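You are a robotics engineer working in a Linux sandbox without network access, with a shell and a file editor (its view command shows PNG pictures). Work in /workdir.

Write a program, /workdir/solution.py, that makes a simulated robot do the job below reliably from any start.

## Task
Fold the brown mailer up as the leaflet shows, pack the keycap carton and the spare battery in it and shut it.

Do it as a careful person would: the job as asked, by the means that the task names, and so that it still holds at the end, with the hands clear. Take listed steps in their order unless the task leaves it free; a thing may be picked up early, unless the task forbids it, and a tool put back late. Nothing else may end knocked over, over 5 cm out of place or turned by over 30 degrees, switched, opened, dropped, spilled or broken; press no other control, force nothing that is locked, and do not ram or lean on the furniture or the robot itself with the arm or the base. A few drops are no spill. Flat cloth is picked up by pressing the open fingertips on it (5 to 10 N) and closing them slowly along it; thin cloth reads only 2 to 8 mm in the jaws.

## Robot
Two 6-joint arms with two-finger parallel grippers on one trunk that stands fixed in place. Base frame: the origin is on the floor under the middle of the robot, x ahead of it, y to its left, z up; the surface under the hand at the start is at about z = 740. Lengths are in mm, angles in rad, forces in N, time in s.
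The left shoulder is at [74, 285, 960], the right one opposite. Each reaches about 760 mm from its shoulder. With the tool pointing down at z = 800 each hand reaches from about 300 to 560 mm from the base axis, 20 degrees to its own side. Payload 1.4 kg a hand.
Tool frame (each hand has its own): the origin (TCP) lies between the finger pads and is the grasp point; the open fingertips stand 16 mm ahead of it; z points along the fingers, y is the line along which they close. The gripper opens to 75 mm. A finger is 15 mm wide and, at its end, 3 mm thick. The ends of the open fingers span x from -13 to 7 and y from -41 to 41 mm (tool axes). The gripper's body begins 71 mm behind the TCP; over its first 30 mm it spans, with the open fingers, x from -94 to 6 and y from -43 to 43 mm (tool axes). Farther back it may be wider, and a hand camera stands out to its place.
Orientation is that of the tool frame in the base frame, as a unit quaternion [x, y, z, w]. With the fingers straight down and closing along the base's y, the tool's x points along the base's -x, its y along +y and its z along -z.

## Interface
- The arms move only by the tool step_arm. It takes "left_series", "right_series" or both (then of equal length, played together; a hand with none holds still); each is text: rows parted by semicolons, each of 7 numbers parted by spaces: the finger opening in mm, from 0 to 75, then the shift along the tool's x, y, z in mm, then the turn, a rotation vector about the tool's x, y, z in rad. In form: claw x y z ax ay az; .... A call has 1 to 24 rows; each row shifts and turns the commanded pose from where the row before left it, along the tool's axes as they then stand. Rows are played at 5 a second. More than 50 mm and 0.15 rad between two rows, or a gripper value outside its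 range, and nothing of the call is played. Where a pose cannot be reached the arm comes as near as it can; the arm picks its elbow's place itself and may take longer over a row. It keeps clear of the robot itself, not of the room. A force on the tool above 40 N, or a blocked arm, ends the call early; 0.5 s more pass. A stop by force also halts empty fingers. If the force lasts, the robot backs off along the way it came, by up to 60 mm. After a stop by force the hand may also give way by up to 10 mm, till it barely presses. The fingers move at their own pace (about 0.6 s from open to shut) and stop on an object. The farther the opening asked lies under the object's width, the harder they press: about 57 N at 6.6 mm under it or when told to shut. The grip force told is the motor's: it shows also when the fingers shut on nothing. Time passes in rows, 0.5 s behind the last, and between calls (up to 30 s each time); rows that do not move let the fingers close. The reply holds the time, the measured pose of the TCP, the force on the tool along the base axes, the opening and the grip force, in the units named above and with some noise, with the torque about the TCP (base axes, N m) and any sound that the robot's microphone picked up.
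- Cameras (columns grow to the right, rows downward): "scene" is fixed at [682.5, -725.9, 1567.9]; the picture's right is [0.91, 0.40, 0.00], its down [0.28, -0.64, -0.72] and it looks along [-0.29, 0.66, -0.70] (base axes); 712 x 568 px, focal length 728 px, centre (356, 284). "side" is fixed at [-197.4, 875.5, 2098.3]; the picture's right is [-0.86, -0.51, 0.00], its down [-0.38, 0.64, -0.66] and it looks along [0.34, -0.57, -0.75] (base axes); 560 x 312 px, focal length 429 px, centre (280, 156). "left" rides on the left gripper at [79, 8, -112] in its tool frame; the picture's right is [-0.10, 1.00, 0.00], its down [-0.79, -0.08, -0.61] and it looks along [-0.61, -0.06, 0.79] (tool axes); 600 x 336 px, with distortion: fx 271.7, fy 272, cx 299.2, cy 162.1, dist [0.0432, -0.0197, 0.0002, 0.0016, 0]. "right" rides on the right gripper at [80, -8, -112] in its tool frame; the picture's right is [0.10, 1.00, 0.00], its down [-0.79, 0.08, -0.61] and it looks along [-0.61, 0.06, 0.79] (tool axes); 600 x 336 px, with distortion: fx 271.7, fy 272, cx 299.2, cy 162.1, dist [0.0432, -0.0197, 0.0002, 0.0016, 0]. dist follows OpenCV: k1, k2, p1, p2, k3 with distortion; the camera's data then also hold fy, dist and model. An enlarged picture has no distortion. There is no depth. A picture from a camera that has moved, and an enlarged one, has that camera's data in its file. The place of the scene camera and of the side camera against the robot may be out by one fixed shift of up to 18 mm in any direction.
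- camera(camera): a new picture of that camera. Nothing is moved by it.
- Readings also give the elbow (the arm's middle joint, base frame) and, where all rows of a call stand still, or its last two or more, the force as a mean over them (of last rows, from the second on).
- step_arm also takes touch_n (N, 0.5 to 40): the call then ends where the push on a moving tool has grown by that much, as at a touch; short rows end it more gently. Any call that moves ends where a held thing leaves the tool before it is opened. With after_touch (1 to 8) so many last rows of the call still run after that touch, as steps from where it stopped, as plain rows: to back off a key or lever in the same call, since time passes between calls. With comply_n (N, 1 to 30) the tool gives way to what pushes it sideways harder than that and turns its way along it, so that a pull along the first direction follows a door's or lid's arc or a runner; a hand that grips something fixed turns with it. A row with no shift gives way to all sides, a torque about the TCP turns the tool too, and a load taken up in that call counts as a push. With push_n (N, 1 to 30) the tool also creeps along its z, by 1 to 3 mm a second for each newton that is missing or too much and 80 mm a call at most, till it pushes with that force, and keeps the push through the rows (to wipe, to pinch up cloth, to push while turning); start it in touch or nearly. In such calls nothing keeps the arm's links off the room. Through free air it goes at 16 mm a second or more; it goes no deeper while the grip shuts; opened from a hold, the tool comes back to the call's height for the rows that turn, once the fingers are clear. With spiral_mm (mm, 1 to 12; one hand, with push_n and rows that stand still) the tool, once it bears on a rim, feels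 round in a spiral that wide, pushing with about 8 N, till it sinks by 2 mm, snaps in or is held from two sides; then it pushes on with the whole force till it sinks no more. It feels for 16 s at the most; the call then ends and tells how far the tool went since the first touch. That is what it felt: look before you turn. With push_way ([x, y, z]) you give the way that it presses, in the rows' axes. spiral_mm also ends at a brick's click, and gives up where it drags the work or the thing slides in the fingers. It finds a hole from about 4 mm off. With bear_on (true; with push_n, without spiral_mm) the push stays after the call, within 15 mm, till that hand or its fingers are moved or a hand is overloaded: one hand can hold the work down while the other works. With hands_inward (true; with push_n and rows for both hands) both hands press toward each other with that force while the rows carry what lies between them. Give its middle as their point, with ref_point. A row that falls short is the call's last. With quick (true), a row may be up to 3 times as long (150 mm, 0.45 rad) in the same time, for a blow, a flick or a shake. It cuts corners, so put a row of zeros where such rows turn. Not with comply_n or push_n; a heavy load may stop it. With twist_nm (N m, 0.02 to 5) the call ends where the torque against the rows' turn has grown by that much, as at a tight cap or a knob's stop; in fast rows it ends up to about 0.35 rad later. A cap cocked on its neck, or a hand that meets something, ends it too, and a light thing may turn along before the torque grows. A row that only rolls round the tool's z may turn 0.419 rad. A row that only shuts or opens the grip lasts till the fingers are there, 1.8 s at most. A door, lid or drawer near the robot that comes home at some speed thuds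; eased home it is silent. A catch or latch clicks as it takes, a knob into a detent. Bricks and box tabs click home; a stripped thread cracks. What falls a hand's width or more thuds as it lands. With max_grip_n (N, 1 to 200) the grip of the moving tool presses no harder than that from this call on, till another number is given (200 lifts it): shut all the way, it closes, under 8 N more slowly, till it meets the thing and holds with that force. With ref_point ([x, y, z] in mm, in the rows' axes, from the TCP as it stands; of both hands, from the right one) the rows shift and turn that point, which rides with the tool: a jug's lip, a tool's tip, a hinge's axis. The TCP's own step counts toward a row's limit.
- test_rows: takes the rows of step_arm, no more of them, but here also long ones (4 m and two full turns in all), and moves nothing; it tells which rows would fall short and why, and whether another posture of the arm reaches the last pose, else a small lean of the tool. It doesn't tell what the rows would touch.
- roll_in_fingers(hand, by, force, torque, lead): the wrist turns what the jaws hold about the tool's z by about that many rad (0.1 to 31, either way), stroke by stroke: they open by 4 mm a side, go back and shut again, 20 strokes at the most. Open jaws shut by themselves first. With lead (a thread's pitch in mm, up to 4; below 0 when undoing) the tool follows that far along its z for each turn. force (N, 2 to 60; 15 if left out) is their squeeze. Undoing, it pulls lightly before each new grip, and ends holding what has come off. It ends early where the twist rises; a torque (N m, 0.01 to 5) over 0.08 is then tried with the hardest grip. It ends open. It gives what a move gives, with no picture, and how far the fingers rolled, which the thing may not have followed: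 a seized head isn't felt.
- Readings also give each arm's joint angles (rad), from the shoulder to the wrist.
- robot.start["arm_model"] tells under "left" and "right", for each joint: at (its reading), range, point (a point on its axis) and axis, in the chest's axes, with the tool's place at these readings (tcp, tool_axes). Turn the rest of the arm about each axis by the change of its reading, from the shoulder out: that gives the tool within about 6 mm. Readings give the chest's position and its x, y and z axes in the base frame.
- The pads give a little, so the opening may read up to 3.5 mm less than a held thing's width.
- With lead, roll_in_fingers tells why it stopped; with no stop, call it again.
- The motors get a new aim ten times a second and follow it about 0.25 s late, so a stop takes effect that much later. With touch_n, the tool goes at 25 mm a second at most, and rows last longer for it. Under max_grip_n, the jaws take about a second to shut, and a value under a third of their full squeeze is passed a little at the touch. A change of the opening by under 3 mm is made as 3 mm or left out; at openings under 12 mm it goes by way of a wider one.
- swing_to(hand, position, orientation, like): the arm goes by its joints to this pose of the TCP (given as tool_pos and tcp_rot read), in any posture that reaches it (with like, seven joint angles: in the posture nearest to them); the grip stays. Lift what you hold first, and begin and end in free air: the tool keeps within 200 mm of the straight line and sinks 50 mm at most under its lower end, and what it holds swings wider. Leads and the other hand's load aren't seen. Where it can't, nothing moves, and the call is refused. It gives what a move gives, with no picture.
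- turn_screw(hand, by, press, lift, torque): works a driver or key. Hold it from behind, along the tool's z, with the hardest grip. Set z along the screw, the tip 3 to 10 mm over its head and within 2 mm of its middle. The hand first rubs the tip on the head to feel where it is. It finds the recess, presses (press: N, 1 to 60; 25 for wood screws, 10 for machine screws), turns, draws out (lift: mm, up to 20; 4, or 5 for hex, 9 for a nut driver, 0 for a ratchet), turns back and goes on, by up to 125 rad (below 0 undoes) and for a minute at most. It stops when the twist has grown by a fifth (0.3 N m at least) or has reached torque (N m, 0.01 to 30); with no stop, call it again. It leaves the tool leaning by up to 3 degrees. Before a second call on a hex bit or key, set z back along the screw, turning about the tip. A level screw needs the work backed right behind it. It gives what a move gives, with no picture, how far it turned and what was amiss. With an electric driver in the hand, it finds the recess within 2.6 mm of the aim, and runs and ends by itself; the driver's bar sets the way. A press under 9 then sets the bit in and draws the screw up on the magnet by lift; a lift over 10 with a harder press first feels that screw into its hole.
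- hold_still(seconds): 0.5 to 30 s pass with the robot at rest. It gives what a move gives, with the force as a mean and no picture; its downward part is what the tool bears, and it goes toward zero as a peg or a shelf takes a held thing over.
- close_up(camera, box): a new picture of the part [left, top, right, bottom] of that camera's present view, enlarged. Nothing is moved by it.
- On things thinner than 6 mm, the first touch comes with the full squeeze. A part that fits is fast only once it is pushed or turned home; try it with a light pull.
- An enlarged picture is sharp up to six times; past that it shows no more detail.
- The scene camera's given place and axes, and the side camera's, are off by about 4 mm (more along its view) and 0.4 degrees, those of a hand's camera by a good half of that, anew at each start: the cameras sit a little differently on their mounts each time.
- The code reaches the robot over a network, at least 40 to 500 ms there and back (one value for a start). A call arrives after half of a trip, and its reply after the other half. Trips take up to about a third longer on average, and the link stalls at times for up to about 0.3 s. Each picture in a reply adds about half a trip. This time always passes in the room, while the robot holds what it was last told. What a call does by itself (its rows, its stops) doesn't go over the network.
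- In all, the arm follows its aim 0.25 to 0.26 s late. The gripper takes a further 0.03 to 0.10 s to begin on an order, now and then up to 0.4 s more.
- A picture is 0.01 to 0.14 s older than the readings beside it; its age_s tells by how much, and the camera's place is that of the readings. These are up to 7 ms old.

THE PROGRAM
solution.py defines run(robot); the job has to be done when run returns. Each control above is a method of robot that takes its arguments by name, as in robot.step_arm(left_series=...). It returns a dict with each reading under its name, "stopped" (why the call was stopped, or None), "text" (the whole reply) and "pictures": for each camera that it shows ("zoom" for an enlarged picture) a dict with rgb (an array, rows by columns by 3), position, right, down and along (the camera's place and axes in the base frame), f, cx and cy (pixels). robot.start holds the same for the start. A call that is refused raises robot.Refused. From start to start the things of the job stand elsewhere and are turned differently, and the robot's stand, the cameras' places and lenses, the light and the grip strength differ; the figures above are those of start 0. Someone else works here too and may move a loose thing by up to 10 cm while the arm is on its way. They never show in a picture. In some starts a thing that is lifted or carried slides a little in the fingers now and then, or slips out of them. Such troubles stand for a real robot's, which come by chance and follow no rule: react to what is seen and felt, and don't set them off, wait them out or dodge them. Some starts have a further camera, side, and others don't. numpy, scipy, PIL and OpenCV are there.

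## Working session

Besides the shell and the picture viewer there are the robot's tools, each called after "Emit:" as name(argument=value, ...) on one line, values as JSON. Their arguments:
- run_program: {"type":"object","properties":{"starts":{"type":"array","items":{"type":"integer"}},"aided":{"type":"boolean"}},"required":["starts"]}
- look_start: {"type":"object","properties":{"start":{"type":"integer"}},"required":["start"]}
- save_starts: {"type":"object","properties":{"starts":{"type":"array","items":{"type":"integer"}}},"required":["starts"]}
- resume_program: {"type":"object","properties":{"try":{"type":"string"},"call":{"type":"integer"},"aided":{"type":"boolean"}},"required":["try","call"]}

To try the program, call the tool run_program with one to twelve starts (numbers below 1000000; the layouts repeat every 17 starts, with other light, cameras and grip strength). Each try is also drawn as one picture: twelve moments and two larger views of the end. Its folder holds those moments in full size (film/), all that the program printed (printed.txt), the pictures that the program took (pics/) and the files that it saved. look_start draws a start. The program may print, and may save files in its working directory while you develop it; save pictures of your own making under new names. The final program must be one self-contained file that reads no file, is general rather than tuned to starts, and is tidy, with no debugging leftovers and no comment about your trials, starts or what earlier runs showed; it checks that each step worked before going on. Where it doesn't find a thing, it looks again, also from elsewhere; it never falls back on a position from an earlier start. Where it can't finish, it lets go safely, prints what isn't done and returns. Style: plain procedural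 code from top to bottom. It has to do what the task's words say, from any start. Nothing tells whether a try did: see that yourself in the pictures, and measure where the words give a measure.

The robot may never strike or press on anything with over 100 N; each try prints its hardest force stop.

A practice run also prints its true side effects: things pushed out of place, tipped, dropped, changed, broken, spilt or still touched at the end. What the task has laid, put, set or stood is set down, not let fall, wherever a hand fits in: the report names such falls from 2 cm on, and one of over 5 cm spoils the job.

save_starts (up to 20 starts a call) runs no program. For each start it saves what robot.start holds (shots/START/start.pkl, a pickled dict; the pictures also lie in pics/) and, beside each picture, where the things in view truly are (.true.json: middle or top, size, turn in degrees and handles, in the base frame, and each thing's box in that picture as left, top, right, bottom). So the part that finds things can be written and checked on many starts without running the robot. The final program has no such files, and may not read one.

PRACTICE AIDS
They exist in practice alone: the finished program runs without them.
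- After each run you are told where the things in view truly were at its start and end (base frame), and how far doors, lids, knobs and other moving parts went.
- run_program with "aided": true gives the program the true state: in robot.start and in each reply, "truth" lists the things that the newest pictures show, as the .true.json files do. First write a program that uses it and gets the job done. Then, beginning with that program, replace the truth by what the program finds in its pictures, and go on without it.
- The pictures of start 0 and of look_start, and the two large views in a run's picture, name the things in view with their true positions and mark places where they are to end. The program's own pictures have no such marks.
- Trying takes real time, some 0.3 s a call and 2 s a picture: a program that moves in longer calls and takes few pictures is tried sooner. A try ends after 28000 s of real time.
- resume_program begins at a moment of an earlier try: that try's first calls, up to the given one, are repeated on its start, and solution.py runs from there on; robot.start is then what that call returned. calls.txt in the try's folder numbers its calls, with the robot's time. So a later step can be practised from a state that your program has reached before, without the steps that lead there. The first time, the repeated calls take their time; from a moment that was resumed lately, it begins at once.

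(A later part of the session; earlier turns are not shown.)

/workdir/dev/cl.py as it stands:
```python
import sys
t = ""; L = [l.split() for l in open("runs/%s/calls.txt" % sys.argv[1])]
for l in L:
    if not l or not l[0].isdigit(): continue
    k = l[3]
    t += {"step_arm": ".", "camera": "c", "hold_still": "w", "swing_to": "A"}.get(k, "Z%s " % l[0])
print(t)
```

```bash
cd /workdir && cat src/a_base.py
```

```text
"""Fold the brown mailer, pack the keycap carton and the spare battery in it and shut it.

Lengths are in mm, forces in N and angles in degrees, except joint angles (rad). The mailer's frame has its origin
under the middle of its floor, X along the floor's long side and Y toward the lid. Work is described for the right
end of the mailer and mirrored for the left end: the "work" hand is the one at that end, the other one is "hold".
"""
from contextlib import suppress

import cv2
import numpy as np
from scipy.spatial import cKDTree
from scipy.spatial.transform import Rotation

HANDS = ("left", "right")
TABLE = 740.0
EX, EY, UP = np.eye(3)
ZERO = np.zeros(3)
TIP = np.array([0.0, 0.0, 16.0])
JOINTS = [0, 1, 3, 4, 5, 6]
STIFFNESS = np.array([80.0, 80.0, 80.0, 10.0, 10.0, 10.0])
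FRICTION_LAG = np.radians([0.3, 0.67, 0.6, 0.4, 0.43, 0.36])
GEAR_PLAY = np.radians([0.15, 0.1, 0.1, 0.4, 0.2, 0.07])
GEAR_FLEX = np.radians([0.05, 0.05, 0.12, 0.3, 0.4, 0.3])
AS_DRAWN = np.zeros(6)

S = {}


class Trouble(Exception):
    """A step did not go as planned."""


# ---------------------------------------------------------------- geometry

def unit(v):
    return np.asarray(v, float) / np.linalg.norm(v)


def cos_sin(angle):
    return np.cos(np.radians(angle)), np.sin(np.radians(angle))


def heading(angle):
    return np.array([*cos_sin(angle), 0.0])


def wrap(angle, period=360):
    return (angle + period / 2) % period - period / 2


def cross(a, b):
    a, b = np.asarray(a, float), np.asarray(b, float)
    return a[..., [1, 2, 0]] * b[..., [2, 0, 1]] - a[..., [2, 0, 1]] * b[..., [1, 2, 0]]


def rot(vector):
    return cv2.Rodrigues(np.asarray(vector, float))[0]


def turn(axis, angle):
    return rot(unit(axis) * np.radians(angle))


def rotvec(R):
    return Rotation.from_matrix(R).as_rotvec()


def frame(z, x):
    z = unit(z)
    x = unit(x - z * np.dot(x, z))
    return np.column_stack([x, cross(z, x), z])


def tilt(R, toward, angle):
    return turn(cross(UP, toward), angle) @ R


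def ori(roll, lean_x=0, lean_y=0):
    """The tool pointing down with its camera toward the heading roll, then its wrist leant toward +X and +Y."""
    R = frame(-UP, heading(roll))
    lean = np.tan(np.radians([lean_x, lean_y, 0]))
    return tilt(R, lean, np.degrees(np.arctan(np.linalg.norm(lean)))) if lean.any() else R


def fingertip(R, toward, off):
    """In tool axes, the point beside the tip's middle on the side that faces toward."""
    return TIP + [0, np.sign(R[:, 1] @ toward) * off, 0]


# ---------------------------------------------------------------- arms

def load_arm(start, h):
    model, chest = start["arm_model"][h], np.array(start["chest position"])
    u, _, v = np.linalg.svd(np.array(model["tool_axes"]).T)
    limits = np.array(model["range"])[JOINTS]
    limits[2, 0] += 0.15
    return dict(at=np.array(model["at"])[JOINTS], limits=limits, points=np.array(model["point"])[JOINTS] + chest,
                axes=[unit(model["axis"][j]) for j in JOINTS], p=np.array(model["tcp"]) + chest, R=u @ v)


def chain(h, q, foot=None):
    """The tool's pose, and a point on and the direction of each joint's axis; foot shifts and turns the whole arm."""
    arm, foot = S["arm"][h], S["x"][SLOT[h]:SLOT[h] + 6] if foot is None else foot
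    R, points, axes = rot(np.radians(foot[3:])), [], []
    t = foot[:3] + arm["points"][0] - R @ arm["points"][0]
    for point, axis, angle in zip(arm["points"], arm["axes"], q - arm["at"]):
        points.append(R @ point + t)
        axes.append(R @ axis)
        Q = rot(axis * angle)
        R, t = R @ Q, t + R @ (point - Q @ point)
    return R @ arm["p"] + t, R @ arm["R"], np.array(points), np.array(axes)


def fk(h, q, foot=None):
    return chain(h, q, foot)[:2]


def ik(h, p, R, q, rounds=40, foot=None):
    limits = S["arm"][h]["limits"]
    for _ in range(rounds):
        now_p, now_R, points, axes = chain(h, q, foot)
        miss = np.r_[p - now_p, 200 * rotvec(R @ now_R.T)]
        if np.linalg.norm(miss) < 0.02:
            break
        J = np.vstack([cross(axes, now_p - points).T, 200 * axes.T])
        for _ in range(3):
            step = np.linalg.solve(J.T @ J + 20 * np.eye(6), J.T @ miss)
            at_limit = (q <= limits[:, 0]) & (step < 0) | (q >= limits[:, 1]) & (step > 0)
            if not at_limit.any():
                break
            J[:, at_limit] = 0
        q = np.clip(q + step * min(1, 0.5 / max(np.abs(step).max(), 1e-9)), limits[:, 0], limits[:, 1])
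    return q, np.linalg.norm(miss)


def levers(h, q, at):
    """Joint torque (N m) for each newton at the tool point at."""
    p, R, points, axes = chain(h, q)
    return cross(axes, (p + R @ at - points) / 1000)


def call(control, **arguments):
    reply = getattr(S["robot"], control)(**arguments)
    S["read"].update(reply)
    S["clicks"] += str(reply.get("heard") or "").count("click")
    return reply


def read_pose(h):
    return np.array(S["read"][h + "_tool_pos"]), Rotation.from_quat(S["read"][h + "_tcp_rot"]).as_matrix()


def read_joints(h):
    return ik(h, *read_pose(h), np.array(S["read"][h + "_joint angles"])[JOINTS], foot=AS_DRAWN)[0]


def offsets(h):
    return np.radians(S["x"][SLOT[h] + 6:SLOT[h] + 12])


def sag(h, q):
    """How far the links give way behind their motors, under their weight and the hand's push."""
    _, R, points, axes = chain(h, q)
    middles = [(points[1] + points[2]) / 2, (points[2] + points[3]) / 2, points[3], points[4], points[5] + 30 * R[:, 2]]
    torque = -levers(h, q, TIP) @ S["push"][h]
    for last, (middle, newtons) in enumerate(zip(middles, (12, 10, 4, 4, 7)), 2):
        torque[:last] -= (cross(axes, middle - points) @ UP)[:last] * newtons / 1000
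    return GEAR_FLEX * torque + GEAR_PLAY * np.tanh(torque / 0.06 - S["slide"][h] * [3, 0, 0, 0, 0, 3])


def true_joints(h):
    q = read_joints(h)
    return q + offsets(h) + sag(h, q)


def gap(role):
    return S["read"][hand(role) + "_grip_width"]


def resync(h):
    S["slide"][h], S["trim"][h], S["push"][h] = np.zeros(6), np.zeros(6), ZERO
    S["q"][h] = S["aim"][h] = true_joints(h)
    S["sent"][h], S["command"][h] = read_joints(h), read_pose(h)


def hand(role):
    return role if role in HANDS else HANDS[(S["side"] > 0) == (role == "work")]


def work_axes():
    return S["frame"][1] * [S["side"], 1, 1]


def use_frame(pose=None):
    """Waypoints are given from now on in this frame; without one, in the mailer's as it was last seen."""
    pose = S["x"][BOX:BOX + 3] if pose is None else pose
    S["frame"] = np.array([pose[0], pose[1], TABLE]), turn(UP, pose[2])


def spot(p, R, grip=None, at=TIP, push=ZERO, **pace):
    """A waypoint in the base frame: the tool point at is at p and pushes on what it touches with the force push."""
    return dict(p=np.array(p, float), R=R, grip=grip, at=np.array(at, float), push=np.array(push, float), **pace)


def way(p, R, grip=None, at=TIP, push=ZERO, **pace):
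    """The same in the mailer's frame, mirrored while the left end is worked on."""
    B, mirror = work_axes(), np.array([1, S["side"], 1])
    return spot(S["frame"][0] + B @ p, B @ R * mirror, grip, at * mirror, B @ push, **pace)


def tip(h, at=TIP):
    p, R = fk(h, true_joints(h))
    return p + R @ at


def where(role, at=TIP):
    return work_axes().T @ (tip(hand(role), at) - S["frame"][0])


def joints_for(h, p, R, at, q):
    """Joint angles near q that bring the tool point at to p; at full stretch the wrist leans toward the shoulder a little."""
    for lean in range(0, 13, 2):
        leant = tilt(R, (S["arm"][h]["points"][0] - p) * [1, 1, 0], lean)
        found, miss = ik(h, p - leant @ at, leant, q)
        if miss < 6:
            return found
    raise Trouble("the %s arm cannot reach" % h)


def straight(h, ways, mm):
    """Joint angles, push and grip for each row of straight lines through the waypoints."""
    track, q, push, grip = [], S["q"][h], S["push"][h], S["grip"][h]
    for w in ways:
        new_grip = grip if w["grip"] is None else w["grip"]
        at = w["at"] + EY * np.sign(w["at"][1]) * (grip - new_grip) / 2 * w.get("on_pad", False)
        p, R = fk(h, q)
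        p, swing = p + R @ at, rotvec(w["R"] @ R.T)
        rows = w.get("rows") or int(np.ceil(max(
            np.linalg.norm(w["p"] - p) / w.get("mm", mm) - 0.05, np.linalg.norm(swing) / 0.11,
            np.linalg.norm(w["push"] - push) / 4, abs(new_grip - grip) / 25, 1)))
        for t in np.arange(1, rows + 1) / rows:
            row_at, row_push = at + (w["at"] - at) * t, push + (w["push"] - push) * t
            q = joints_for(h, p + (w["p"] - p) * t, rot(swing * t) @ R, row_at, q)
            track.append((q, levers(h, q, row_at) @ row_push / STIFFNESS + S["trim"][h], grip + (new_grip - grip) * t, row_push))
        push, grip = w["push"], new_grip
    return track


def send(poses, **options):
    """Plays rows of (position, axes, grip); tells why they stopped, if they did."""
    for first in range(0, len(next(iter(poses.values()))), 24):
        series = {}
        for h, rows in poses.items():
            text = []
            for p, R, grip in rows[first:first + 24]:
                old_p, old_R = S["command"][h]
                text.append("%.1f %.3f %.3f %.3f %.5f %.5f %.5f" % (grip, *old_R.T @ (p - old_p), *rotvec(old_R.T @ R)))
                S["command"][h], S["grip"][h] = (p, R), grip
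            series[h + "_series"] = ";".join(text)
        try:
            reply = call("step_arm", **series, **options)
        except S["robot"].Refused as refusal:
            return str(refusal)
        if reply["stopped"] or "out of reach" in reply["text"]:
            return reply["stopped"] or "out of reach"
    return None


def play(tracks, **options):
    """Commands the joints beyond their goals by what friction and the wanted push will take away."""
    count, poses = max(map(len, tracks.values())), {h: [] for h in tracks}
    idle = {h: [(S["q"][h], S["aim"][h] - S["q"][h], S["grip"][h], S["push"][h])] for h in HANDS}
    rows = [{h: track[min(k, len(track) - 1)] for h, track in {**idle, **tracks}.items()} for k in range(count)]
    for row in rows:
        legs = {}
        for h in tracks:
            (q, give, grip, push), limits = row[h], S["arm"][h]["limits"]
            S["slide"][h] = np.clip(S["slide"][h] + (q + give - S["aim"][h]) / 0.002, -1, 1)
            S["q"][h], S["aim"][h], S["push"][h] = q, q + give, push
            motors = q + give + FRICTION_LAG * S["slide"][h] - offsets(h) - sag(h, q)
            S["sent"][h] = np.clip(motors, limits[:, 0] + 0.01, limits[:, 1] - 0.01)
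            (p0, R0), (p1, R1) = (poses[h][-1] if poses[h] else S["command"][h])[:2], fk(h, S["sent"][h], AS_DRAWN)
            legs[h] = p0, R0, p1 - p0, rotvec(R1 @ R0.T), grip
        parts = int(np.ceil(max(max(np.linalg.norm(leg[2]) / 48, np.linalg.norm(leg[3]) / 0.145, 1) for leg in legs.values())))
        for h, (p0, R0, shift, swing, grip) in legs.items():
            poses[h] += [(p0 + shift * t, rot(swing * t) @ R0, grip) for t in np.arange(1, parts + 1) / parts]
    stop = send(poses, **options)
    if stop:
        S["adrift"] = True
        for h in HANDS:
            resync(h)
        count = np.argmin([sum(np.linalg.norm(row[h][0] - S["q"][h]) for h in HANDS) for row in rows])
    S["trail"] += rows[:count]
    if stop and "held thing" in stop and not S["carrying"]:
        play({h: [row[h] for row in rows[count:]] for h in HANDS}, **options)
    elif stop:
        raise Trouble(stop)


def back_out():
    """Both hands go back along the way they came since their last rest, without pushing."""
    rows = [{h: (S["q"][h], None, S["grip"][h]) for h in HANDS}]
    for row in S["trail"][::-1]:
        if any(abs(row[h][0] - rows[-1][h][0]).max() > 0.02 or abs(row[h][2] - rows[-1][h][2]) > 5 for h in HANDS):
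            rows.append(row)
    play({h: [(row[h][0], np.zeros(6), row[h][2], ZERO) for row in rows] for h in HANDS})


def move(mm=30, options={}, **ways):
    """Straight lines through the waypoints given for each hand."""
    play({hand(role): straight(hand(role), path, mm) for role, path in ways.items()}, **options)


def trim(h, gain=0.7):
    """From now on the joints are commanded farther by a part of what they have fallen short."""
    S["trim"][h] = S["trim"][h] + gain * (S["q"][h] - true_joints(h))


def settle(h, w):
    """To a waypoint in free air, making up for what the soft joints fall short; gives that extra."""
    for _ in range(3):
        p, R = fk(h, S["q"][h])
        extra = np.clip(p + R @ TIP - tip(h), -12, 12)
        move(10, **{h: [dict(w, p=w["p"] + extra)]})
        if np.linalg.norm(w["p"] - tip(h)) < 1.5:
            break
    return extra


def lift_off():
    """Each hand sets down what it still holds, opens a little and rises, as far as it will go."""
    for h in HANDS:
        S["trim"][h], R = np.zeros(6), fk(h, S["q"][h])[1]
        if S["grip"][h] == 0 and gap(h) > 30:
            with suppress(Trouble):
                move(8, **{h: [spot([*tip(h)[:2], TABLE + 5], R)]})
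        p = tip(h)
        with suppress(Trouble):
            move(15, **{h: [spot(p, R, min(75, gap(h) + 8), rows=3), spot([*p[:2], max(p[2], TABLE + 140)], R)]})


def anchor():
    """A stop leaves the commanded poses slightly unknown; this sets them anew."""
    for h in HANDS * S["adrift"]:
        p, R = S["command"][h]
        with suppress(S["robot"].Refused):
            call("swing_to", hand=h, position=p.tolist(), orientation=Rotation.from_matrix(R).as_quat().tolist(),
                 like=S["read"][h + "_joint angles"])
    S["adrift"] = False


def posture(h, w):
    """Joint angles for a waypoint, with the elbow up, and by how much they miss it."""
    arm = S["arm"][h]
    out = w["p"] - arm["points"][0]
    guess = np.array([np.arctan2(out[1], out[0]) * arm["axes"][0][2], 0.8, 1.5, 0.7, 1.57, 0])
    return ik(h, w["p"] - w["R"] @ w["at"], w["R"], guess, 100)


def arc(h, w, bulge=ZERO):
    """Rows to a waypoint that turn the joints evenly, but without sinking on the way; bulge bends the way aside."""
    q, miss = posture(h, w)
    if miss > 6:
        raise Trouble("the %s arm cannot reach" % h)
    poses = [fk(h, between) for between in np.linspace(S["q"][h], q, 9)]
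    length = max(max(np.linalg.norm(a[0] - b[0]) / 40, np.linalg.norm(rotvec(a[1].T @ b[1])) / 0.125) for a, b in zip(poses, poses[1:]))
    track, grip = [], S["grip"][h] if w["grip"] is None else w["grip"]
    for t in np.linspace(0, 1, int(8 * length + np.linalg.norm(bulge) / 12) + 2)[1:]:
        between = S["q"][h] + (q - S["q"][h]) * t
        p, R = fk(h, between)
        p[2] = max(p[2], poses[0][0][2] * (1 - t) + poses[-1][0][2] * t)
        track.append((ik(h, p + bulge * min(1, 4 * t, 4 - 4 * t), R, between)[0], np.zeros(6), grip, ZERO))
    return track


def swing(**goals):
    play({hand(role): arc(hand(role), w) for role, w in goals.items()})


def wait(seconds):
    call("hold_still", seconds=seconds)
```

```bash
cd /workdir && cat src/i_run.py src/d_look.py dev/z_debug.py dev/mk.sh
```

```text
# ---------------------------------------------------------------- the job

# Where each hand looks from at the beginning: the fingertips' place, and the hand's roll and leans.
SURVEY = [([330, -40, 210], (0, 0, 0)), ([300, -70, 200], (-90, 0, 5)), ([130, -80, 200], (-90, 0, 0)),
          ([150, 0, 170], (0, 10, 0)), ([150, 50, 150], (45, 15, 5)), ([170, -10, 110], (0, 35, 0)),
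          ([130, -70, 130], (-45, 20, -20)), ([110, -20, 150], (-150, 25, -5))]


def begin(robot):
    S.update(robot=robot, read=dict(robot.start), arm={h: load_arm(robot.start, h) for h in HANDS}, x=FIRST_GUESS.copy(),
             clicks=0, locked=set(), ranges={}, side=1, trail=[], place=None, carrying=None, adrift=False,
             q={}, aim={}, sent={}, slide={}, trim={}, push={}, command={})
    S["grip"], S["scene"] = {h: gap(h) for h in HANDS}, make_view(robot.start["pictures"]["scene"], "scene")
    for h in HANDS:
        resync(h)


def survey():
    """Finds the blank, the table and the things, and calibrates the arms and cameras on the blank's outline."""
    for _ in range(3):
        views = []
        use_frame([370, 0, -90])
        for i, (p, lean) in enumerate(SURVEY):
            goals = {}
            for S["side"] in (-1, 1):
                goals[hand("work")] = way(p, ori(*lean), 0)
            swing(**goals)
            views += [photograph(h) for h in HANDS]
            if i in (0, 3):
                views.append(whole_scene())
        good = views
        for _ in range(2):
            S["x"], S["doubt"] = FIRST_GUESS.copy(), np.diag(FIRST_DOUBT ** 2)
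            find_blank([aim_view(view, S["x"]) for view in good][2:7])
            fit_blank(good)
            count, good = len(good), [view for view in good if share([view]) > 0.12 or agreement([view], S["x"])[1].sum() < 30]
            if len(good) == count or len(good) < 14:
                break
        for h in HANDS:
            resync(h)
        if len(good) >= 14:
            break
    else:
        raise Trouble("the flat mailer was not found")
    map_table(views)
    rest()
    for name in ITEMS:
        S[name] = find_item(views, name)
        if S[name] is None:
            S[name] = look_around(name)
            rest()


def achieve(task, step, lacking, tries, tolerance=0):
    """Does a step until the pictures show that nothing is lacking."""
    slack = 1.7
    for attempt in range(tries):
        if lacking() <= 0:
            return
        slide_mailer(S["place"], slack)
        try:
            step(attempt)
            rest()
        except Trouble as trouble:
            print("%s: %s" % (task, trouble))
            slack = 0.8 if "reach" in str(trouble) else slack
            recover()
        find_mailer()
    if lacking() > tolerance:
        raise Trouble("could not " + task)


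def make_room():
    """Chooses where the mailer is to be folded, and takes the things out of its way."""
    first = {side: work_place([338, -60 * side, -90 - 5 * side], [(-14 * side, 38), (-8 * side, -16), (0, 0)]) for side in (1, -1)}
    S["first side"] = min(first, key=lambda side: first[side][0] - 10 * side)
    S["places"] = first[S["first side"]][1], work_place([378, 0, -90], [(-85, -25), (85, -25), (-85, 25), (85, 25)])[1]
    beside_wings = carry(np.array([(x, y, 0) for x in (-215, 215) for y in range(20, 161, 20)]), ZERO, S["places"][1])
    S["swept"] = np.vstack([swept_places(S["x"][BOX:BOX + 3], S["places"]), beside_wings])
    for name in ITEMS:
        handle(name, put_aside, out_of_the_way)
    find_mailer()


def fold_front_and_back():
    S["side"] = S["first side"]
    slide_mailer(S["places"][0])
    achieve("fold the front wall", raise_front, lambda: 72 - angle("front"), 4, 10)
    achieve("fold the back wall", raise_back, lambda: 72 - angle("back"), 4, 10)
    slide_mailer(S["places"][1])


def fold_all_ears():
    for S["side"] in (1, -1):
        achieve("fold the ears", fold_ears, lambda: EAR_FOLDED - min(angle("front ear"), angle("back ear")), 3, 15)


def fold_side_walls():
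    for S["side"] in (1, -1):
        S["clicks"] = 0
        achieve("lock the side wall", build_side, lambda: named("inner") not in S["locked"], 4)


def pack_things():
    handle("battery", pack, packed)
    middle, half, _ = in_mailer("battery")
    S["filled to"] = middle[0] + half[0]
    handle("carton", pack, packed)


def close_mailer():
    for S["side"] in (1, -1):
        achieve("fold the lid's wing", fold_wing, lambda: WING_FOLDED - angle("wing"), 4, 4)
    achieve("shut the lid", shut_lid, lambda: max(87 - angle("lid"), 45 - angle("tuck"), 100 * (0.15 - S["match"])), 4, 2)


def run(robot):
    begin(robot)
    steps = [("finding the mailer and the things", survey), ("making room", make_room),
             ("the front and back walls", fold_front_and_back), ("the ears", fold_all_ears),
             ("the side walls", fold_side_walls), ("packing", pack_things), ("shutting the lid", close_mailer)]
    for done, (_, step) in enumerate(steps):
        try:
            step()
        except Trouble as trouble:
            print("Stopped: %s. Not done: %s." % (trouble, ", ".join(name for name, _ in steps[done:])))
            lift_off()
            return
    print("The mailer is folded, packed and shut.")
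def photograph(camera):
    """A view from a hand's camera, or the part of the scene camera's view that holds the mailer."""
    if camera != "scene":
        return make_view(call("camera", camera=hand(camera))["pictures"][hand(camera)], hand(camera))
    wide, middle = aim_view(S["scene"], S["x"]), np.r_[S["x"][BOX:BOX + 2], TABLE + 50]
    size = np.array(wide["dark"].shape[::-1])
    half = size * min(0.5, 240 * wide["f"][0] / np.linalg.norm(middle - wide["eye"]) / size[1])
    centre = np.clip(project(wide, middle)[0], half, size - half)
    box = np.clip([centre - half, centre + half], 0, size).ravel().tolist()
    return make_view(call("close_up", camera=camera, box=box)["pictures"]["zoom"], camera)


def pose_grid(pose, shifts, turns):
    return pose + np.stack(np.meshgrid(shifts, shifts, turns), -1).reshape(-1, 3)


def carry_all(points, pose, poses):
    """The points as they ride along from pose to each of the poses."""
    (c, s), (x, y) = cos_sin(poses[:, 2:] - pose[2]), (points[:, :2] - pose[:2]).T
    return np.dstack([poses[:, :1] + c * x - s * y, poses[:, 1:2] + s * x + c * y, points[:, 2] + 0 * c])


def search_pose(views, span, step, reach):
    """Moves the estimate to the place within span mm where the edges fit best."""
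    pose, count = S["x"][BOX:BOX + 3], int(span / step)
    poses = pose_grid(pose, step * np.arange(-count, count + 1), step / 3 * np.arange(-count, count + 1))
    score = -0.1 * np.linalg.norm((poses - pose) * [1, 1, 3], axis=1)
    for view in views:
        _, points, along = visible_edges(S["x"], view["eye"])
        points, along = points[::3], along[::3]
        for yaw in np.unique(poses[:, 2]):
            these, middle = poses[:, 2] == yaw, np.r_[pose[:2], yaw]
            runs = np.diff([project(view, carry(p, pose, middle))[0] for p in (points, points + along)], axis=0)[0]
            uv, ok = project(view, carry_all(points, pose, poses[these]))
            score[these] += (evidence(view, reach)[(direction_bin(runs), *pixel(view, uv))] * ok).sum(1)
    S["x"][BOX:BOX + 3] = poses[score.argmax()]


def search_creases(views, ranges):
    """Tries the creases through their ranges, from the floor outward: first a crease together with the next one, then each alone."""
    names = sorted(ranges, key=NAMES.index)
    pairs = [[PANELS[name][0], name] for name in names if PANELS[name][0] in ranges and name.split()[-1] not in ("ear", "wing")]
    rounds = [(pair, 5, 8) for pair in pairs] + [([name], 3, 4) for name in names if name not in sum(pairs, [])]
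    for group, step, reach in sorted(rounds, key=lambda round: NAMES.index(round[0][-1])) + [([name], 2, 3) for name in names]:
        names = [name for name in names if name not in group]
        counted = 1 - CARRIED[:, [NAMES.index(name) - 1 for name in names]].max(1, initial=0)
        slots, x, scores = [CREASE[name] for name in group], S["x"].copy(), []
        sweeps = [np.arange(ranges[name][0], ranges[name][1] + 1, step) for name in group]
        tried = np.dstack(np.meshgrid(*sweeps)).reshape(-1, len(group))
        for x[slots] in tried:
            scores.append(agreement(views, x, reach)[0] @ counted)
        S["x"][slots] = tried[(scores - 0.05 * abs(tried - S["x"][slots]).sum(1)).argmax()]


def named(name):
    return name if name in CREASE else ("right " if S["side"] > 0 else "left ") + name


def angle(name):
    return S["x"][CREASE[named(name)]]


def expect(angles):
    for name, value in angles.items():
        S["x"][CREASE[named(name)]] = value


def share(views):
    """From -1 to 1: how well the views bear the estimate out."""
    total, count = agreement(views, S["x"])
    return total.sum() / (count.sum() + 20)


def suspect(ranges):
    """Notes creases that the next look has to search for, each with the range that it may be in."""
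    S["ranges"].update({named(name): span for name, span in ranges.items()})


def measure(views, ranges):
    """Fits the expected shape, and the one found by searching the doubtful creases; keeps what the pictures bear out better."""
    believed, results = S["x"].copy(), []
    for doubtful in ({}, {name: span for name, span in ranges.items() if name not in S["locked"]})[:1 + bool(ranges)]:
        S["x"] = believed.copy()
        search_creases(views, doubtful)
        fit(views, np.r_[3, 3, 1, [0.05 if name in S["locked"] else 3 if abs(angle(name)) > 2 else 0.5 for name in CREASE]])
        results.append((agreement(views, S["x"])[0].sum(), S["x"].copy()))
    S["x"] = max(results, key=lambda result: result[0])[1]


def glance(ranges, camera="work"):
    """Measures creases with one hand's camera alone."""
    measure([photograph(camera)], {named(name): span for name, span in ranges.items()})


def look():
    """Measures the mailer's pose and its creases with three cameras; searches farther where they fit badly."""
    views, believed, results = [photograph(camera) for camera in ("left", "right", "scene")], S["x"].copy(), []
    for spans in ([(24, 4, 4)], [(130, 10, 9), (12, 3, 3)]):
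        S["x"] = believed.copy()
        for span in spans:
            search_pose(views, *span)
        measure(views, S["ranges"])
        results.append((share(views), S["x"].copy()))
        if results[-1][0] > 0.4:
            break
    S["match"], best = max(results, key=lambda result: result[0])
    if S["match"] < 0:
        S["x"] = believed
        raise Trouble("the mailer does not show as expected")
    S["x"], S["ranges"] = best, {}
    return views


def whole_scene():
    return make_view(call("camera", camera="scene")["pictures"]["scene"], "scene")


def find_mailer():
    """Looks at the mailer; where it does not show as expected, looks again from higher up and searches all around."""
    try:
        look()
    except Trouble as trouble:
        print("%s: looking again" % trouble)
        use_frame([370, 0, -90])
        move(work=[way([170, -20, 220], ori(0, 10, -5), 0)], hold=[way([-170, -20, 220], ori(180, -10, -5), 0)])
        search_pose([aim_view(view, S["x"]) for view in (photograph("left"), photograph("right"), whole_scene())], 300, 20, 14)
        suspect({name: (angle(name) - 45, angle(name) + 45) for name in CREASE if abs(angle(name)) > 8 and name not in S["ranges"]})
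        look()


# ---------------------------------------------------------------- the things to be packed

ITEMS = {"battery": (70, 38, 18), "carton": (95, 50, 17)}
FLOOR = 3


def item_tone(view, name):
    """How far each pixel's colour is from the table's toward the orange battery's or the green carton's, up to 1."""
    if name not in view:
        red = cv2.GaussianBlur(view["colour"][..., 1], (0, 0), 1)
        red -= np.median(red[(view["tint"] > 0.3) & ~view["dark"]])
        view[name] = np.clip(red / 1.8 if name == "battery" else -red / 1.6, 0, 1)
    return view[name]


def behind_wall(eye, points):
    """Whether the line of sight to these points inside the mailer misses its opening."""
    crossing = points + (eye - points) * (TABLE + 63 - points[..., 2:]) / (eye - points)[..., 2:]
    return (abs(carry(crossing, S["x"][BOX:BOX + 3], ZERO)[..., :2]) > [77, 50]).any(-1)


def item_scores(view, name, poses, base, margin):
    """For each pose and side of the thing, how much more its colour shows just inside its outline than outside."""
    length, width, height = ITEMS[name]
    out = np.repeat([EX, EY, -EX, -EY], 9, 0)
    rim = (out + cross(UP, out) * np.tile(np.linspace(-0.8, 0.8, 9), 4)[:, None]) * [length / 2, width / 2, 0]
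    inner, outer = [carry_all(rim + out * d, ZERO, poses) for d in (-margin, margin)]
    hides_foot = ((view["eye"] - inner) * (outer - inner)).sum(2, keepdims=True) < 0
    tones = []
    for points in (inner, outer):
        points = points + UP * (TABLE + base + height * hides_foot)
        uv, ok = project(view, points, hands=False)
        if base == FLOOR:
            ok &= ~behind_wall(view["eye"], points)
        tones.append(np.where(ok, sample(item_tone(view, name), uv), np.nan))
    return np.nan_to_num(tones[0] - tones[1]).reshape(-1, 4, 9).mean(2)


def fit_item(views, name, place, base=0):
    """The thing's pose near place, and how clearly its two worst opposite sides show."""
    pose, turns = np.r_[place[:2], 0], np.arange(0, 180, 10)
    for step in (6, 2, 0.7):
        poses = pose_grid(pose, step * np.arange(-4, 5), turns)
        sides = np.array([item_scores(view, name, poses, base, max(step, 2.5)) for view in views])
        best = sides.sum((0, 2)).argmax()
        pose, turns = poses[best], step * np.arange(-3, 4) / 2
    return pose, sides[:, best].max(0).reshape(2, 2).mean(0).min()


def find_item(views, name, base=0):
    """Searches the table within reach for the thing; None where it does not show."""
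    grid, votes, found = table_grid(base + 12, 5), 0, []
    for view in views:
        uv, ok = project(view, grid, hands=False)
        votes = votes + ok * (sample(item_tone(view, name), uv) > 0.85)
    votes = cv2.GaussianBlur(votes.astype(np.float32), (0, 0), 3) * (grid[..., 0] > 90) * (grid[..., 0] < 720)
    for _ in range(3):
        place = grid.reshape(-1, 3)[votes.argmax()]
        votes *= np.linalg.norm(grid - place, axis=2) > 60
        found.append(fit_item(views, name, place, base))
    pose, clarity = max(found, key=lambda candidate: candidate[1])
    return pose if clarity > 0.4 else None




# ================================================================ practice only
import pickle, time, glob, sys, traceback
np.set_printoptions(precision=1, suppress=True, linewidth=220)
D = dict(calls=0, truth={}, looks=[], skip=None, off=None, last={})
TN = {"front wall": "front", "back wall": "back", "lid": "lid", "tuck flap": "tuck"}
for _w in ("left ", "right "): TN.update({_w + a: _w + b for a, b in (("front ear", "front ear"), ("back ear", "back ear"), ("lid wing", "wing"), ("outer wall", "outer"), ("wall top", "top"), ("inner wall", "inner"))})
SH = lambda n: n.replace("left ", "L").replace("right ", "R").replace("front ear", "fe").replace("back ear", "be")
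def print(*a):
    with open("log.txt", "a") as f: f.write(" ".join(str(x) for x in a) + "\n")
_call = call
def call(control, **k):
    r = _call(control, **k); D["calls"] += 1
    if control in ("step_arm", "hold_still", "swing_to"):
        for l in r.get("text", "").split("\n"):
            if not l.startswith(("played all", "t:", "left_", "right_", "chest", "left joints", "right joints", "truth", "taken", "stops so far")): print("   #%d" % D["calls"], l[:200])
    if r.get("stopped") and "force" in r["stopped"]:
        print("   STOPAT", [f.name + ":%d" % f.lineno for f in traceback.extract_stack()[:-1] if f.name not in ("move", "play", "send", "g", "run", "achieve", "<module>", "swing")][-3:], *[(h[0], np.array(r[h + "_contact_force"]).round(), where(h).round(), r[h + "_grip_width"]) for h in HANDS])
    if r.get("pictures"):
        for t in r.get("truth", []): D["truth"][t["name"]] = dict(t, n=D["calls"])
        D["pic"] = next(iter(r["pictures"].values()))
    return r
def true_state(since):
    T = {n: t for n, t in D["truth"].items() if t["n"] > since}; b = T.get("brown mailer")
    return None if not b else np.array([*b["centre"][:2], b["yaw"]]), {TN[n[13:]]: t["now"] for n, t in T.items() if "now" in t}, b["tilt"] if b else 0
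_photograph = photograph
def photograph(camera):
    v = _photograph(camera); D["shot"].append({k: v[k] for k in ("camera", "rgb", "f", "centre", "lens", "p", "R", "doubt", "q") if k in v}); return v
D["shot"] = []
def pushing(role):
    """The force that the fingertips put on what they touch, from how far the soft joints give way."""
    h = hand(role)
    q = read_joints(h)
    give = (S["sent"][h] - FRICTION_LAG * S["slide"][h] - q) / FRICTION_LAG
    J = levers(h, q, TIP) / (STIFFNESS * FRICTION_LAG)[:, None]
    return work_axes().T @ np.linalg.lstsq(J, give, rcond=None)[0]
def where_from(): return "%s:%d" % (sys._getframe(2).f_code.co_name, sys._getframe(2).f_lineno)
def keep(rec):
    D["looks"].append(1); rec.update(shots=D["shot"], t=S["read"]["t"], call=D["calls"], side=S["side"], truth={n: t for n, t in D["truth"].items()}, off=D["off"])
    with open("looks.pkl", "ab") as f: pickle.dump(rec, f)
_look, _glance, _measure = look, glance, measure
def measure(views, ranges): D["views"] = views; _measure(views, ranges)
def look(): return logged_look(None)
def glance(ranges, camera="work"): logged_look(ranges, camera)
def where_from(n=2): return "%s:%d" % (sys._getframe(n).f_code.co_name, sys._getframe(n).f_lineno)
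def logged_look(given, camera=None):
    if D["skip"]: return
    tag = where_from(4) if sys._getframe(2).f_code.co_name == "find_mailer" else where_from(3)
    n0, x0, t0 = D["calls"], S["x"].copy(), time.process_time(); D["shot"] = []; ranges = given or dict(S["ranges"])
    _glance(given, camera) if given else _look(); views = D["views"]; pose, A, tl = true_state(n0); x = S["x"]; s = ""
    keep(dict(kind="look", locked=set(S["locked"]), tag=tag, x0=x0, x=x.copy(), doubt=S["doubt"], ranges={named(n): r for n, r in ranges.items()}, pose=pose, angles=A))
    if pose is not None:
        e = x[BOX:BOX + 3] - pose - D["off"]; e[2] = wrap(e[2]); s = "box %s moved %s err %s%s" % (x[BOX:BOX + 3].round().astype(int), (x - x0)[BOX:BOX + 3].round().astype(int), e, " TILT %.0f" % tl if tl > .6 else "")
        if FIX and np.linalg.norm(e * [1, 1, 2]) > 8:
            x[BOX:BOX + 3] -= e; s += " FIXBOX"
            if len(views) > 1: use_frame(x[BOX:BOX + 3])
    sh = share(views)
    for n, a in A.items():
        e = x[CREASE[n]] - a
        if abs(e) > 3 or abs(a - D.setdefault("last", {}).get(n, 0)) > 2 or n in map(named, ranges): s += " %s=%.0f%s" % (SH(n), a, "(%+.0f)" % e if abs(e) > 1.5 else ""); D["last"][n] = a
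        if FIX and abs(e) > 8: x[CREASE[n]] = a; s += "!"
    print(" look%d #%d t%.0f %s sh%.2f %.1fs" % (len(D["looks"]) - 1, D["calls"], S["read"]["t"], tag, sh, time.process_time() - t0), s, state_text(D.get("at", TIP)) if given else "")
    return views
def peek(tag, cameras=("work",), at=TIP):
    """a picture and the true state, with no effect on the estimate"""
    n0 = D["calls"]; D["shot"] = []
    for c in cameras: photograph(c)
    pose, A, tl = true_state(n0); keep(dict(kind="peek", tag=tag, x0=S["x"].copy(), x=S["x"].copy(), doubt=S["doubt"], ranges={}, pose=pose, angles=A)); s = ""
    if pose is not None:
        e = pose + D["off"] - np.r_[S["frame"][0][:2], np.degrees(np.arctan2(S["frame"][1][1, 0], S["frame"][1][0, 0]))]; s = "box %s %+.0f%s" % ((work_axes()[:2, :2].T @ e[:2]).round().astype(int), wrap(e[2]), " TILT %.0f" % tl if tl > .6 else "")
    for n, a in A.items():
        if abs(a - D.setdefault("last", {}).get(n, 0)) > 1.5: s += " %s=%.0f" % (SH(n), a); D["last"][n] = a
    print("  peek%d #%d %s" % (len(D["looks"]) - 1, D["calls"], tag), s, state_text(at))
def state_text(at):
    I = lambda v: " ".join("%.0f" % x for x in v); h = hand("work")
    return "| H %s (%s) W %s (%s) g%.0f lag %s" % (I(where("hold")), I(pushing("hold")), I(where("work", at)), " ".join("%.1f" % x for x in pushing("work")), gap("work"), I(work_axes().T @ (tip(h, at) - (lambda p, R: p + R @ at)(*fk(h, S["q"][h])))))
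_move = move
def move(mm=30, options={}, **ways):
    _move(mm, options, **ways); f = sys._getframe(1); D["at"] = ways["work"][-1]["at"] if "work" in ways else D.get("at", TIP)
    while f.f_code.co_name in ("braced",): f = f.f_back
    if f.f_code.co_name in PEEK: peek("%s:%d" % (f.f_code.co_name, f.f_lineno), PEEK[f.f_code.co_name], ways["work"][-1]["at"] if "work" in ways else TIP)
_anchor = anchor
def anchor():
    lag = lambda: " ".join(str((tip(h) - (lambda p, R: p + R @ TIP)(*fk(h, S["q"][h]))).round()) for h in HANDS)
    if S["adrift"]: a = lag(); _anchor(); print("   anchored", a, "->", lag())
    elif max(np.linalg.norm(tip(h) - (lambda p, R: p + R @ TIP)(*fk(h, S["q"][h]))) for h in HANDS) > 4.5: print("   lag", lag())
_fit_item = fit_item
def fit_item(views, name, place, base=0):
    D["shot"] = D["shot"][-len(views):]
    r = _fit_item(views, name, place, base); t = D["truth"].get({"battery": "spare battery", "carton": "keycap carton"}[name])
    if sys._getframe(1).f_code.co_name != "find_item":
        keep(dict(kind="item", tag=name, x=S["x"].copy(), x0=S["x"].copy(), place=place, base=base, result=r, pose=None, angles={})); D["shot"] = []
        if t: print("  item%d #%d %s" % (len(D["looks"]) - 1, D["calls"], where_from()), name, r[0], "clar %.2f" % r[1], "err", np.r_[r[0][:2] - t["centre"][:2] - D["off"][:2], wrap(r[0][2] - t["yaw"] - D["off"][2], 180)], "z %.0f tilt %.0f" % (t["centre"][2] - TABLE, t.get("tilt", 0)), "stale" if t["n"] < D["calls"] - 2 else "")
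    return r
_rest = rest
def rest():
    if not D["skip"]: _rest()
def late():
    for h in HANDS: S["grip"][h] = gap(h); resync(h)
    if globals().get("BLIND"): S["adrift"] = True; come_away(); return find_mailer()
    S["adrift"] = True; n = D["calls"]; [photograph(c) for c in ("left", "right", "scene")]; pose, A, _ = true_state(n); S["x"][BOX:BOX + 3] = pose + D["off"]; expect(A); use_frame(); rest(); look()
def staged(f):
    def g(*a, **k):
        if f.__name__ == "slide_mailer" and sys._getframe(1).f_code.co_name in ("achieve", "pack"): return f(*a)
        key = (f.__name__ + " " + " ".join(x for x in a[:1] if isinstance(x, str)) + (" %d" % (17 if a[0] is S.get("places", [0])[0] else 6) if f.__name__ == "slide_mailer" else " " + a[1].__name__ if f.__name__ == "handle" else "") + (" " + "LR"[S["side"] > 0] if f.__name__ == "achieve" else "")).strip()
        if D["skip"] and D["skip"] != key: return
        if D["skip"]: D["skip"] = None; S.update({k: v for k, v in D.pop("state").items() if k not in ("places", "place", "first side", "swept")}); S["place"] = None if f.__name__ == "slide_mailer" else S["places"][not any(w in key for w in ("front wall", "back wall"))]; S["read"].update(S["robot"].start); D.pop("late", 0) and late()
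        if any(s in key for s in UNTIL): raise Trouble("stopping before " + key)
        print("== %s #%d t%.0f" % (key, D["calls"], S["read"]["t"]))
        pickle.dump((key, {k: v for k, v in S.items() if k != "robot"}, {k: D[k] for k in ("calls", "off", "truth")}), open("ck_%d.pkl" % D["calls"], "wb"))
        r = f(*a, **k)
        if f.__name__ == "survey":
            pose = true_state(-1)[0]; D["off"] = S["x"][BOX:BOX + 3] - pose; D["off"][2] = wrap(D["off"][2]); print(" box", S["x"][BOX:BOX + 3], "off", D["off"], "joints", S["x"][6:12], S["x"][24:30], "items", S["battery"], S["carton"])
        return r
    return g
survey, handle, slide_mailer, achieve = map(staged, (survey, handle, slide_mailer, achieve))
_begin = begin
def begin(robot):
    if "arm_model" in robot.start and robot.start["t"] < .1: return _begin(robot)
    best = []
    for path in glob.glob(globals().get("CK") or "/workdir/runs/%03d_*/ck_*.pkl" % RESUME):
        key, state, d = pickle.load(open(path, "rb"))
        best.append((abs(state["read"]["t"] - robot.start["t"]) + sum(np.linalg.norm(np.array(robot.start[h + "_tool_pos"]) - state["read"][h + "_tool_pos"]) for h in HANDS), -d["calls"], key, state, d))
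    miss, _, key, state, d = min(best, key=lambda b: b[:2]); state.setdefault("locked", set()); state.setdefault("first side", 1); state.setdefault("places", ([338, -60, -95], [378, 0, -90])); state.setdefault("ranges", {}); state.setdefault("adrift", True); state.setdefault("trim", {h: np.zeros(6) for h in HANDS}); S.update(state, robot=robot); D.update(d, skip=key, state=dict(state)); D["late"] = miss > 5; print("resumed", key, d["calls"], "miss %.1f" % miss)
_run = run
def run(robot):
    t0 = time.time()
    try: _run(robot)
    except Exception: print(traceback.format_exc())
    peek("end", ("left", "right", "scene")); print("done t%.0f calls %d real %.0f" % (S["read"]["t"], D["calls"], time.time() - t0))
# usage: mk.sh "FIX=1; PEEK={}; UNTIL=[]; RESUME=0"   (no argument: the plain program)
cd /workdir; cat src/*.py > solution.py
if [ -n "$1" ]; then cat dev/z_debug.py >> solution.py; echo "FIX=1; PEEK={}; UNTIL=[]; RESUME=0; $1" >> solution.py; fi
python3 -c "import ast;ast.parse(open('solution.py').read())"; wc -l solution.py
```

```bash
cd /workdir && python3 dev/cl.py 100_start43 | head -60; ls runs/101_start43/; sed -n 58,92p runs/100_start43/calls.txt | cut -c1-200; cat runs/100_start43/printed.txt | head -30; tail -25 solution.py
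```

```text
.ccc.cc.cc.ccc.cc.cc.cc.cc.ccZ30 ......ccZ39 .....ccZ47 .....ccZ55 .........c......AAccZ76 ......w...ccZ89 ......w...ccZ102 ......w...ccZ115 ......c...w...ccZ132 ........ccZ143 ....w...w....ccZ159 ....w......AAccZ175 ......AAccZ186 ....w....ccZ198 .............c..............ccZ229 ............ccZ244 .............AAccZ262 ............ccZ277 ..
calls.txt
ck_0.pkl
ck_108.pkl
ck_128.pkl
ck_144.pkl
ck_160.pkl
ck_212.pkl
ck_27.pkl
ck_30.pkl
ck_59.pkl
ck_78.pkl
film
film.png
log.txt
looks.pkl
pics
printed.txt
solution.py
58 95.6 s step_arm
59 96.5 s step_arm
60 98.2 s step_arm
61 100.4 s step_arm
62 102.7 s step_arm
63 104.4 s step_arm
64 108.2 s step_arm
65 108.4 s camera
66 110.6 s step_arm
67 113.1 s step_arm
68 118.7 s step_arm
69 124.2 s step_arm
70 126.7 s step_arm
71 127.7 s step_arm
72 128.7 s swing_to
73 129.6 s swing_to
74 129.8 s camera
75 130.2 s camera
76 130.5 s close_up
77 134.8 s step_arm
78 136.3 s step_arm
79 139.5 s step_arm
80 141.6 s step_arm
81 143.7 s step_arm
82 145.9 s step_arm
83 158.6 s hold_still
84 161.9 s step_arm
85 164.3 s step_arm
86 167.2 s step_arm
87 167.4 s camera
88 167.8 s camera
89 168.1 s close_up
90 172.3 s step_arm
91 173.6 s step_arm
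92 176.8 s step_arm
fold the front wall: stopped in row 7 (left hand): the force on the tool passed its limit at 40 N (the readings are from after the stop); the commanded pose is now the measured one
fold the ears: stopped in row 7 (left hand): the force on the tool passed its limit at 40 N (the readings are from after the stop); the commanded pose is now the measured one
fold the ears: stopped in row 7 (left hand): the force on the tool passed its limit at 40 N (the readings are from after the stop); the commanded pose is now the measured one
Stopped: could not lock the side wall. Not done: the side walls, packing, shutting the lid.
        r = f(*a, **k)
        if f.__name__ == "survey":
            pose = true_state(-1)[0]; D["off"] = S["x"][BOX:BOX + 3] - pose; D["off"][2] = wrap(D["off"][2]); print(" box", S["x"][BOX:BOX + 3], "off", D["off"], "joints", S["x"][6:12], S["x"][24:30], "items", S["battery"], S["carton"])
        return r
    return g
survey, handle, slide_mailer, achieve = map(staged, (survey, handle, slide_mailer, achieve))
_begin = begin
def begin(robot):
    if "arm_model" in robot.start and robot.start["t"] < .1: return _begin(robot)
    best = []
    for path in glob.glob(globals().get("CK") or "/workdir/runs/%03d_*/ck_*.pkl" % RESUME):
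        key, state, d = pickle.load(open(path, "rb"))
        best.append((abs(state["read"]["t"] - robot.start["t"]) + sum(np.linalg.norm(np.array(robot.start[h + "_tool_pos"]) - state["read"][h + "_tool_pos"]) for h in HANDS), -d["calls"], key, state, d))
    miss, _, key, state, d = min(best, key=lambda b: b[:2]); state.setdefault("locked", set()); state.setdefault("first side", 1); state.setdefault("places", ([338, -60, -95], [378, 0, -90])); state.setdefault("ranges", {}); state.setdefault("adrift", True); state.setdefault("trim", {h: np.zeros(6) for h in HANDS}); S.update(state, robot=robot); D.update(d, skip=key, state=dict(state)); D["late"] = miss > 5; print("resumed", key, d["calls"], "miss %.1f" % miss)
_run = run
def run(robot):
    t0 = time.time()
    try: _run(robot)
    except Exception: print(traceback.format_exc())
    peek("end", ("left", "right", "scene")); print("done t%.0f calls %d real %.0f" % (S["read"]["t"], D["calls"], time.time() - t0))
FIX=1; PEEK={}; UNTIL=[]; RESUME=0; FIX=0; CK="/workdir/runs/101_start43/ck_55.pkl"
def run(robot):
    begin(robot); S["read"].update(robot.start); print(robot.start.get("text", "")[:300].replace("\n", " | "))
    for h in HANDS: S["grip"][h] = gap(h); resync(h)
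    peek("now", ("left", "right", "scene")); print(robot.start["left_contact_force"], robot.start["right_contact_force"])
```

```bash
cd /workdir && sed -i 's#ck_55.pkl#ck_59.pkl#' solution.py && cp solution.py dev/peek_only.py && tail -5 solution.py
```

```text
FIX=1; PEEK={}; UNTIL=[]; RESUME=0; FIX=0; CK="/workdir/runs/101_start43/ck_59.pkl"
def run(robot):
    begin(robot); S["read"].update(robot.start); print(robot.start.get("text", "")[:300].replace("\n", " | "))
    for h in HANDS: S["grip"][h] = gap(h); resync(h)
    peek("now", ("left", "right", "scene")); print(robot.start["left_contact_force"], robot.start["right_contact_force"])
```

Emit:
resume_program(try="100_start43", call=67, aided=true)

```text
start 43: the program ran to its end; ended at 114 s after 3 calls; force stops 1, the hardest at 40 N; side effects: spares box is still touched; spares box front is still touched; picture: runs/102_start43/film.png
truly, at the start (base frame, mm): brown mailer middle [355.0, -53.0, 741.0], turned -68.0 degrees; keycap carton middle [447.0, -461.0, 748.0], turned 133.0 degrees; brown mailer inside top [359.0, -52.0, 743.0], turned -68.0 degrees; spare battery middle [586.0, 277.0, 749.0], turned -61.0 degrees; brown mailer right front ear middle [318.0, -185.0, 741.0], turned to -0.0 degrees (shut 90.0, open 0.0); test card middle [80.0, 540.0, 850.0], turned 3.0 degrees; brown mailer front wall middle [277.0, -84.0, 741.0], turned to 0.0 degrees (shut 90.0, open 0.0); brown mailer right outer wall middle [399.0, -164.0, 741.0], turned to -0.0 degrees (shut 90.0, open 0.0); brown mailer right wall top middle [412.0, -195.0, 741.0], turned to 0.0 degrees (shut 90.0, open 0.0); brown mailer right inner wall middle [424.0, -226.0, 741.0], turned to 0.0 degrees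 (shut 90.0, open 0.0); brown mailer right back ear middle [473.0, -123.0, 741.0], turned to 0.0 degrees (shut 90.0, open 0.0); brown mailer left front ear middle [238.0, 17.0, 741.0], turned to -0.0 degrees (shut 90.0, open 0.0); brown mailer back wall middle [434.0, -22.0, 741.0], turned to -0.0 degrees (shut 90.0, open 0.0); brown mailer left outer wall middle [311.0, 57.0, 741.0], turned to -0.0 degrees (shut 90.0, open 0.0); brown mailer left wall top middle [299.0, 89.0, 741.0], turned to 0.0 degrees (shut 90.0, open 0.0); brown mailer left back ear middle [392.0, 79.0, 741.0], turned to 0.0 degrees (shut 90.0, open 0.0)
truly, at the end (base frame, mm): brown mailer middle [341.0, -62.0, 741.0], turned -90.0 degrees; keycap carton middle [447.0, -461.0, 748.0], turned 133.0 degrees; brown mailer inside top [345.0, -62.0, 743.0], turned -90.0 degrees; spare battery middle [586.0, 277.0, 749.0], turned -61.0 degrees; brown mailer back wall middle [426.0, -62.0, 742.0], turned to 0.0 degrees (shut 90.0, open 0.0); brown mailer right front ear middle [306.0, -170.0, 763.0], turned to -7.8 degrees (shut 90.0, open 0.0); brown mailer right outer wall middle [341.0, -181.0, 742.0], turned to 0.4 degrees (shut 90.0, open 0.0); brown mailer front wall middle [310.0, -61.0, 761.0], turned to 138.6 degrees (shut 90.0, open 0.0); brown mailer left back ear middle [425.0, 47.0, 742.0], turned to 0.5 degrees (shut 90.0, open 0.0); brown mailer right wall top middle [341.0, -214.0, 742.0], turned to -0.2 degrees (shut 90.0, open 0.0); brown mailer left outer wall middle [342.0, 57.0, 742.0], turned to 0.4 degrees (shut 90.0, open 0.0); brown mailer right back ear middle [424.0, -171.0, 742.0], turned to 0.4 degrees (shut 90.0, open 0.0); brown mailer left front ear middle [308.0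, 47.0, 763.0], turned to -7.8 degrees (shut 90.0, open 0.0); brown mailer lid middle [509.0, -62.0, 742.0], turned to -0.1 degrees (shut 90.0, open 0.0); brown mailer right inner wall middle [340.0, -248.0, 742.0], turned to 0.1 degrees (shut 90.0, open 0.0); brown mailer left wall top middle [342.0, 91.0, 742.0], turned to -0.1 degrees (shut 90.0, open 0.0)
truly, parts that move: brown mailer right front ear turns from 90 (shut) to 0 (open) degrees: -0 at the start, -8.5 to -0 on the way, -7.8 at the end; brown mailer front wall turns from 90 (shut) to 0 (open) degrees: 0 at the start, 0 to 138.9 on the way, 138.6 at the end; brown mailer right outer wall turns from 90 (shut) to 0 (open) degrees: -0 at the start, -0.1 to 0.4 on the way, 0.4 at the end; brown mailer right wall top turns from 90 (shut) to 0 (open) degrees: 0 at the start, -0.2 to 0 on the way, -0.2 at the end; brown mailer right inner wall turns from 90 (shut) to 0 (open) degrees: 0 at the start, 0 to 0.2 on the way, 0.1 at the end; brown mailer right back ear turns from 90 (shut) to 0 (open) degrees: 0 at the start, 0 to 0.4 on the way, 0.4 at the end; brown mailer left front ear turns from 90 (shut) to 0 (open) degrees: -0 at the start, -8.5 to -0 on the way, -7.8 at the end; brown mailer back wall turns from 90 (shut) to 0 (open) degrees: -0 at the start, -0 to 0.4 on the way, 0 at the end
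```

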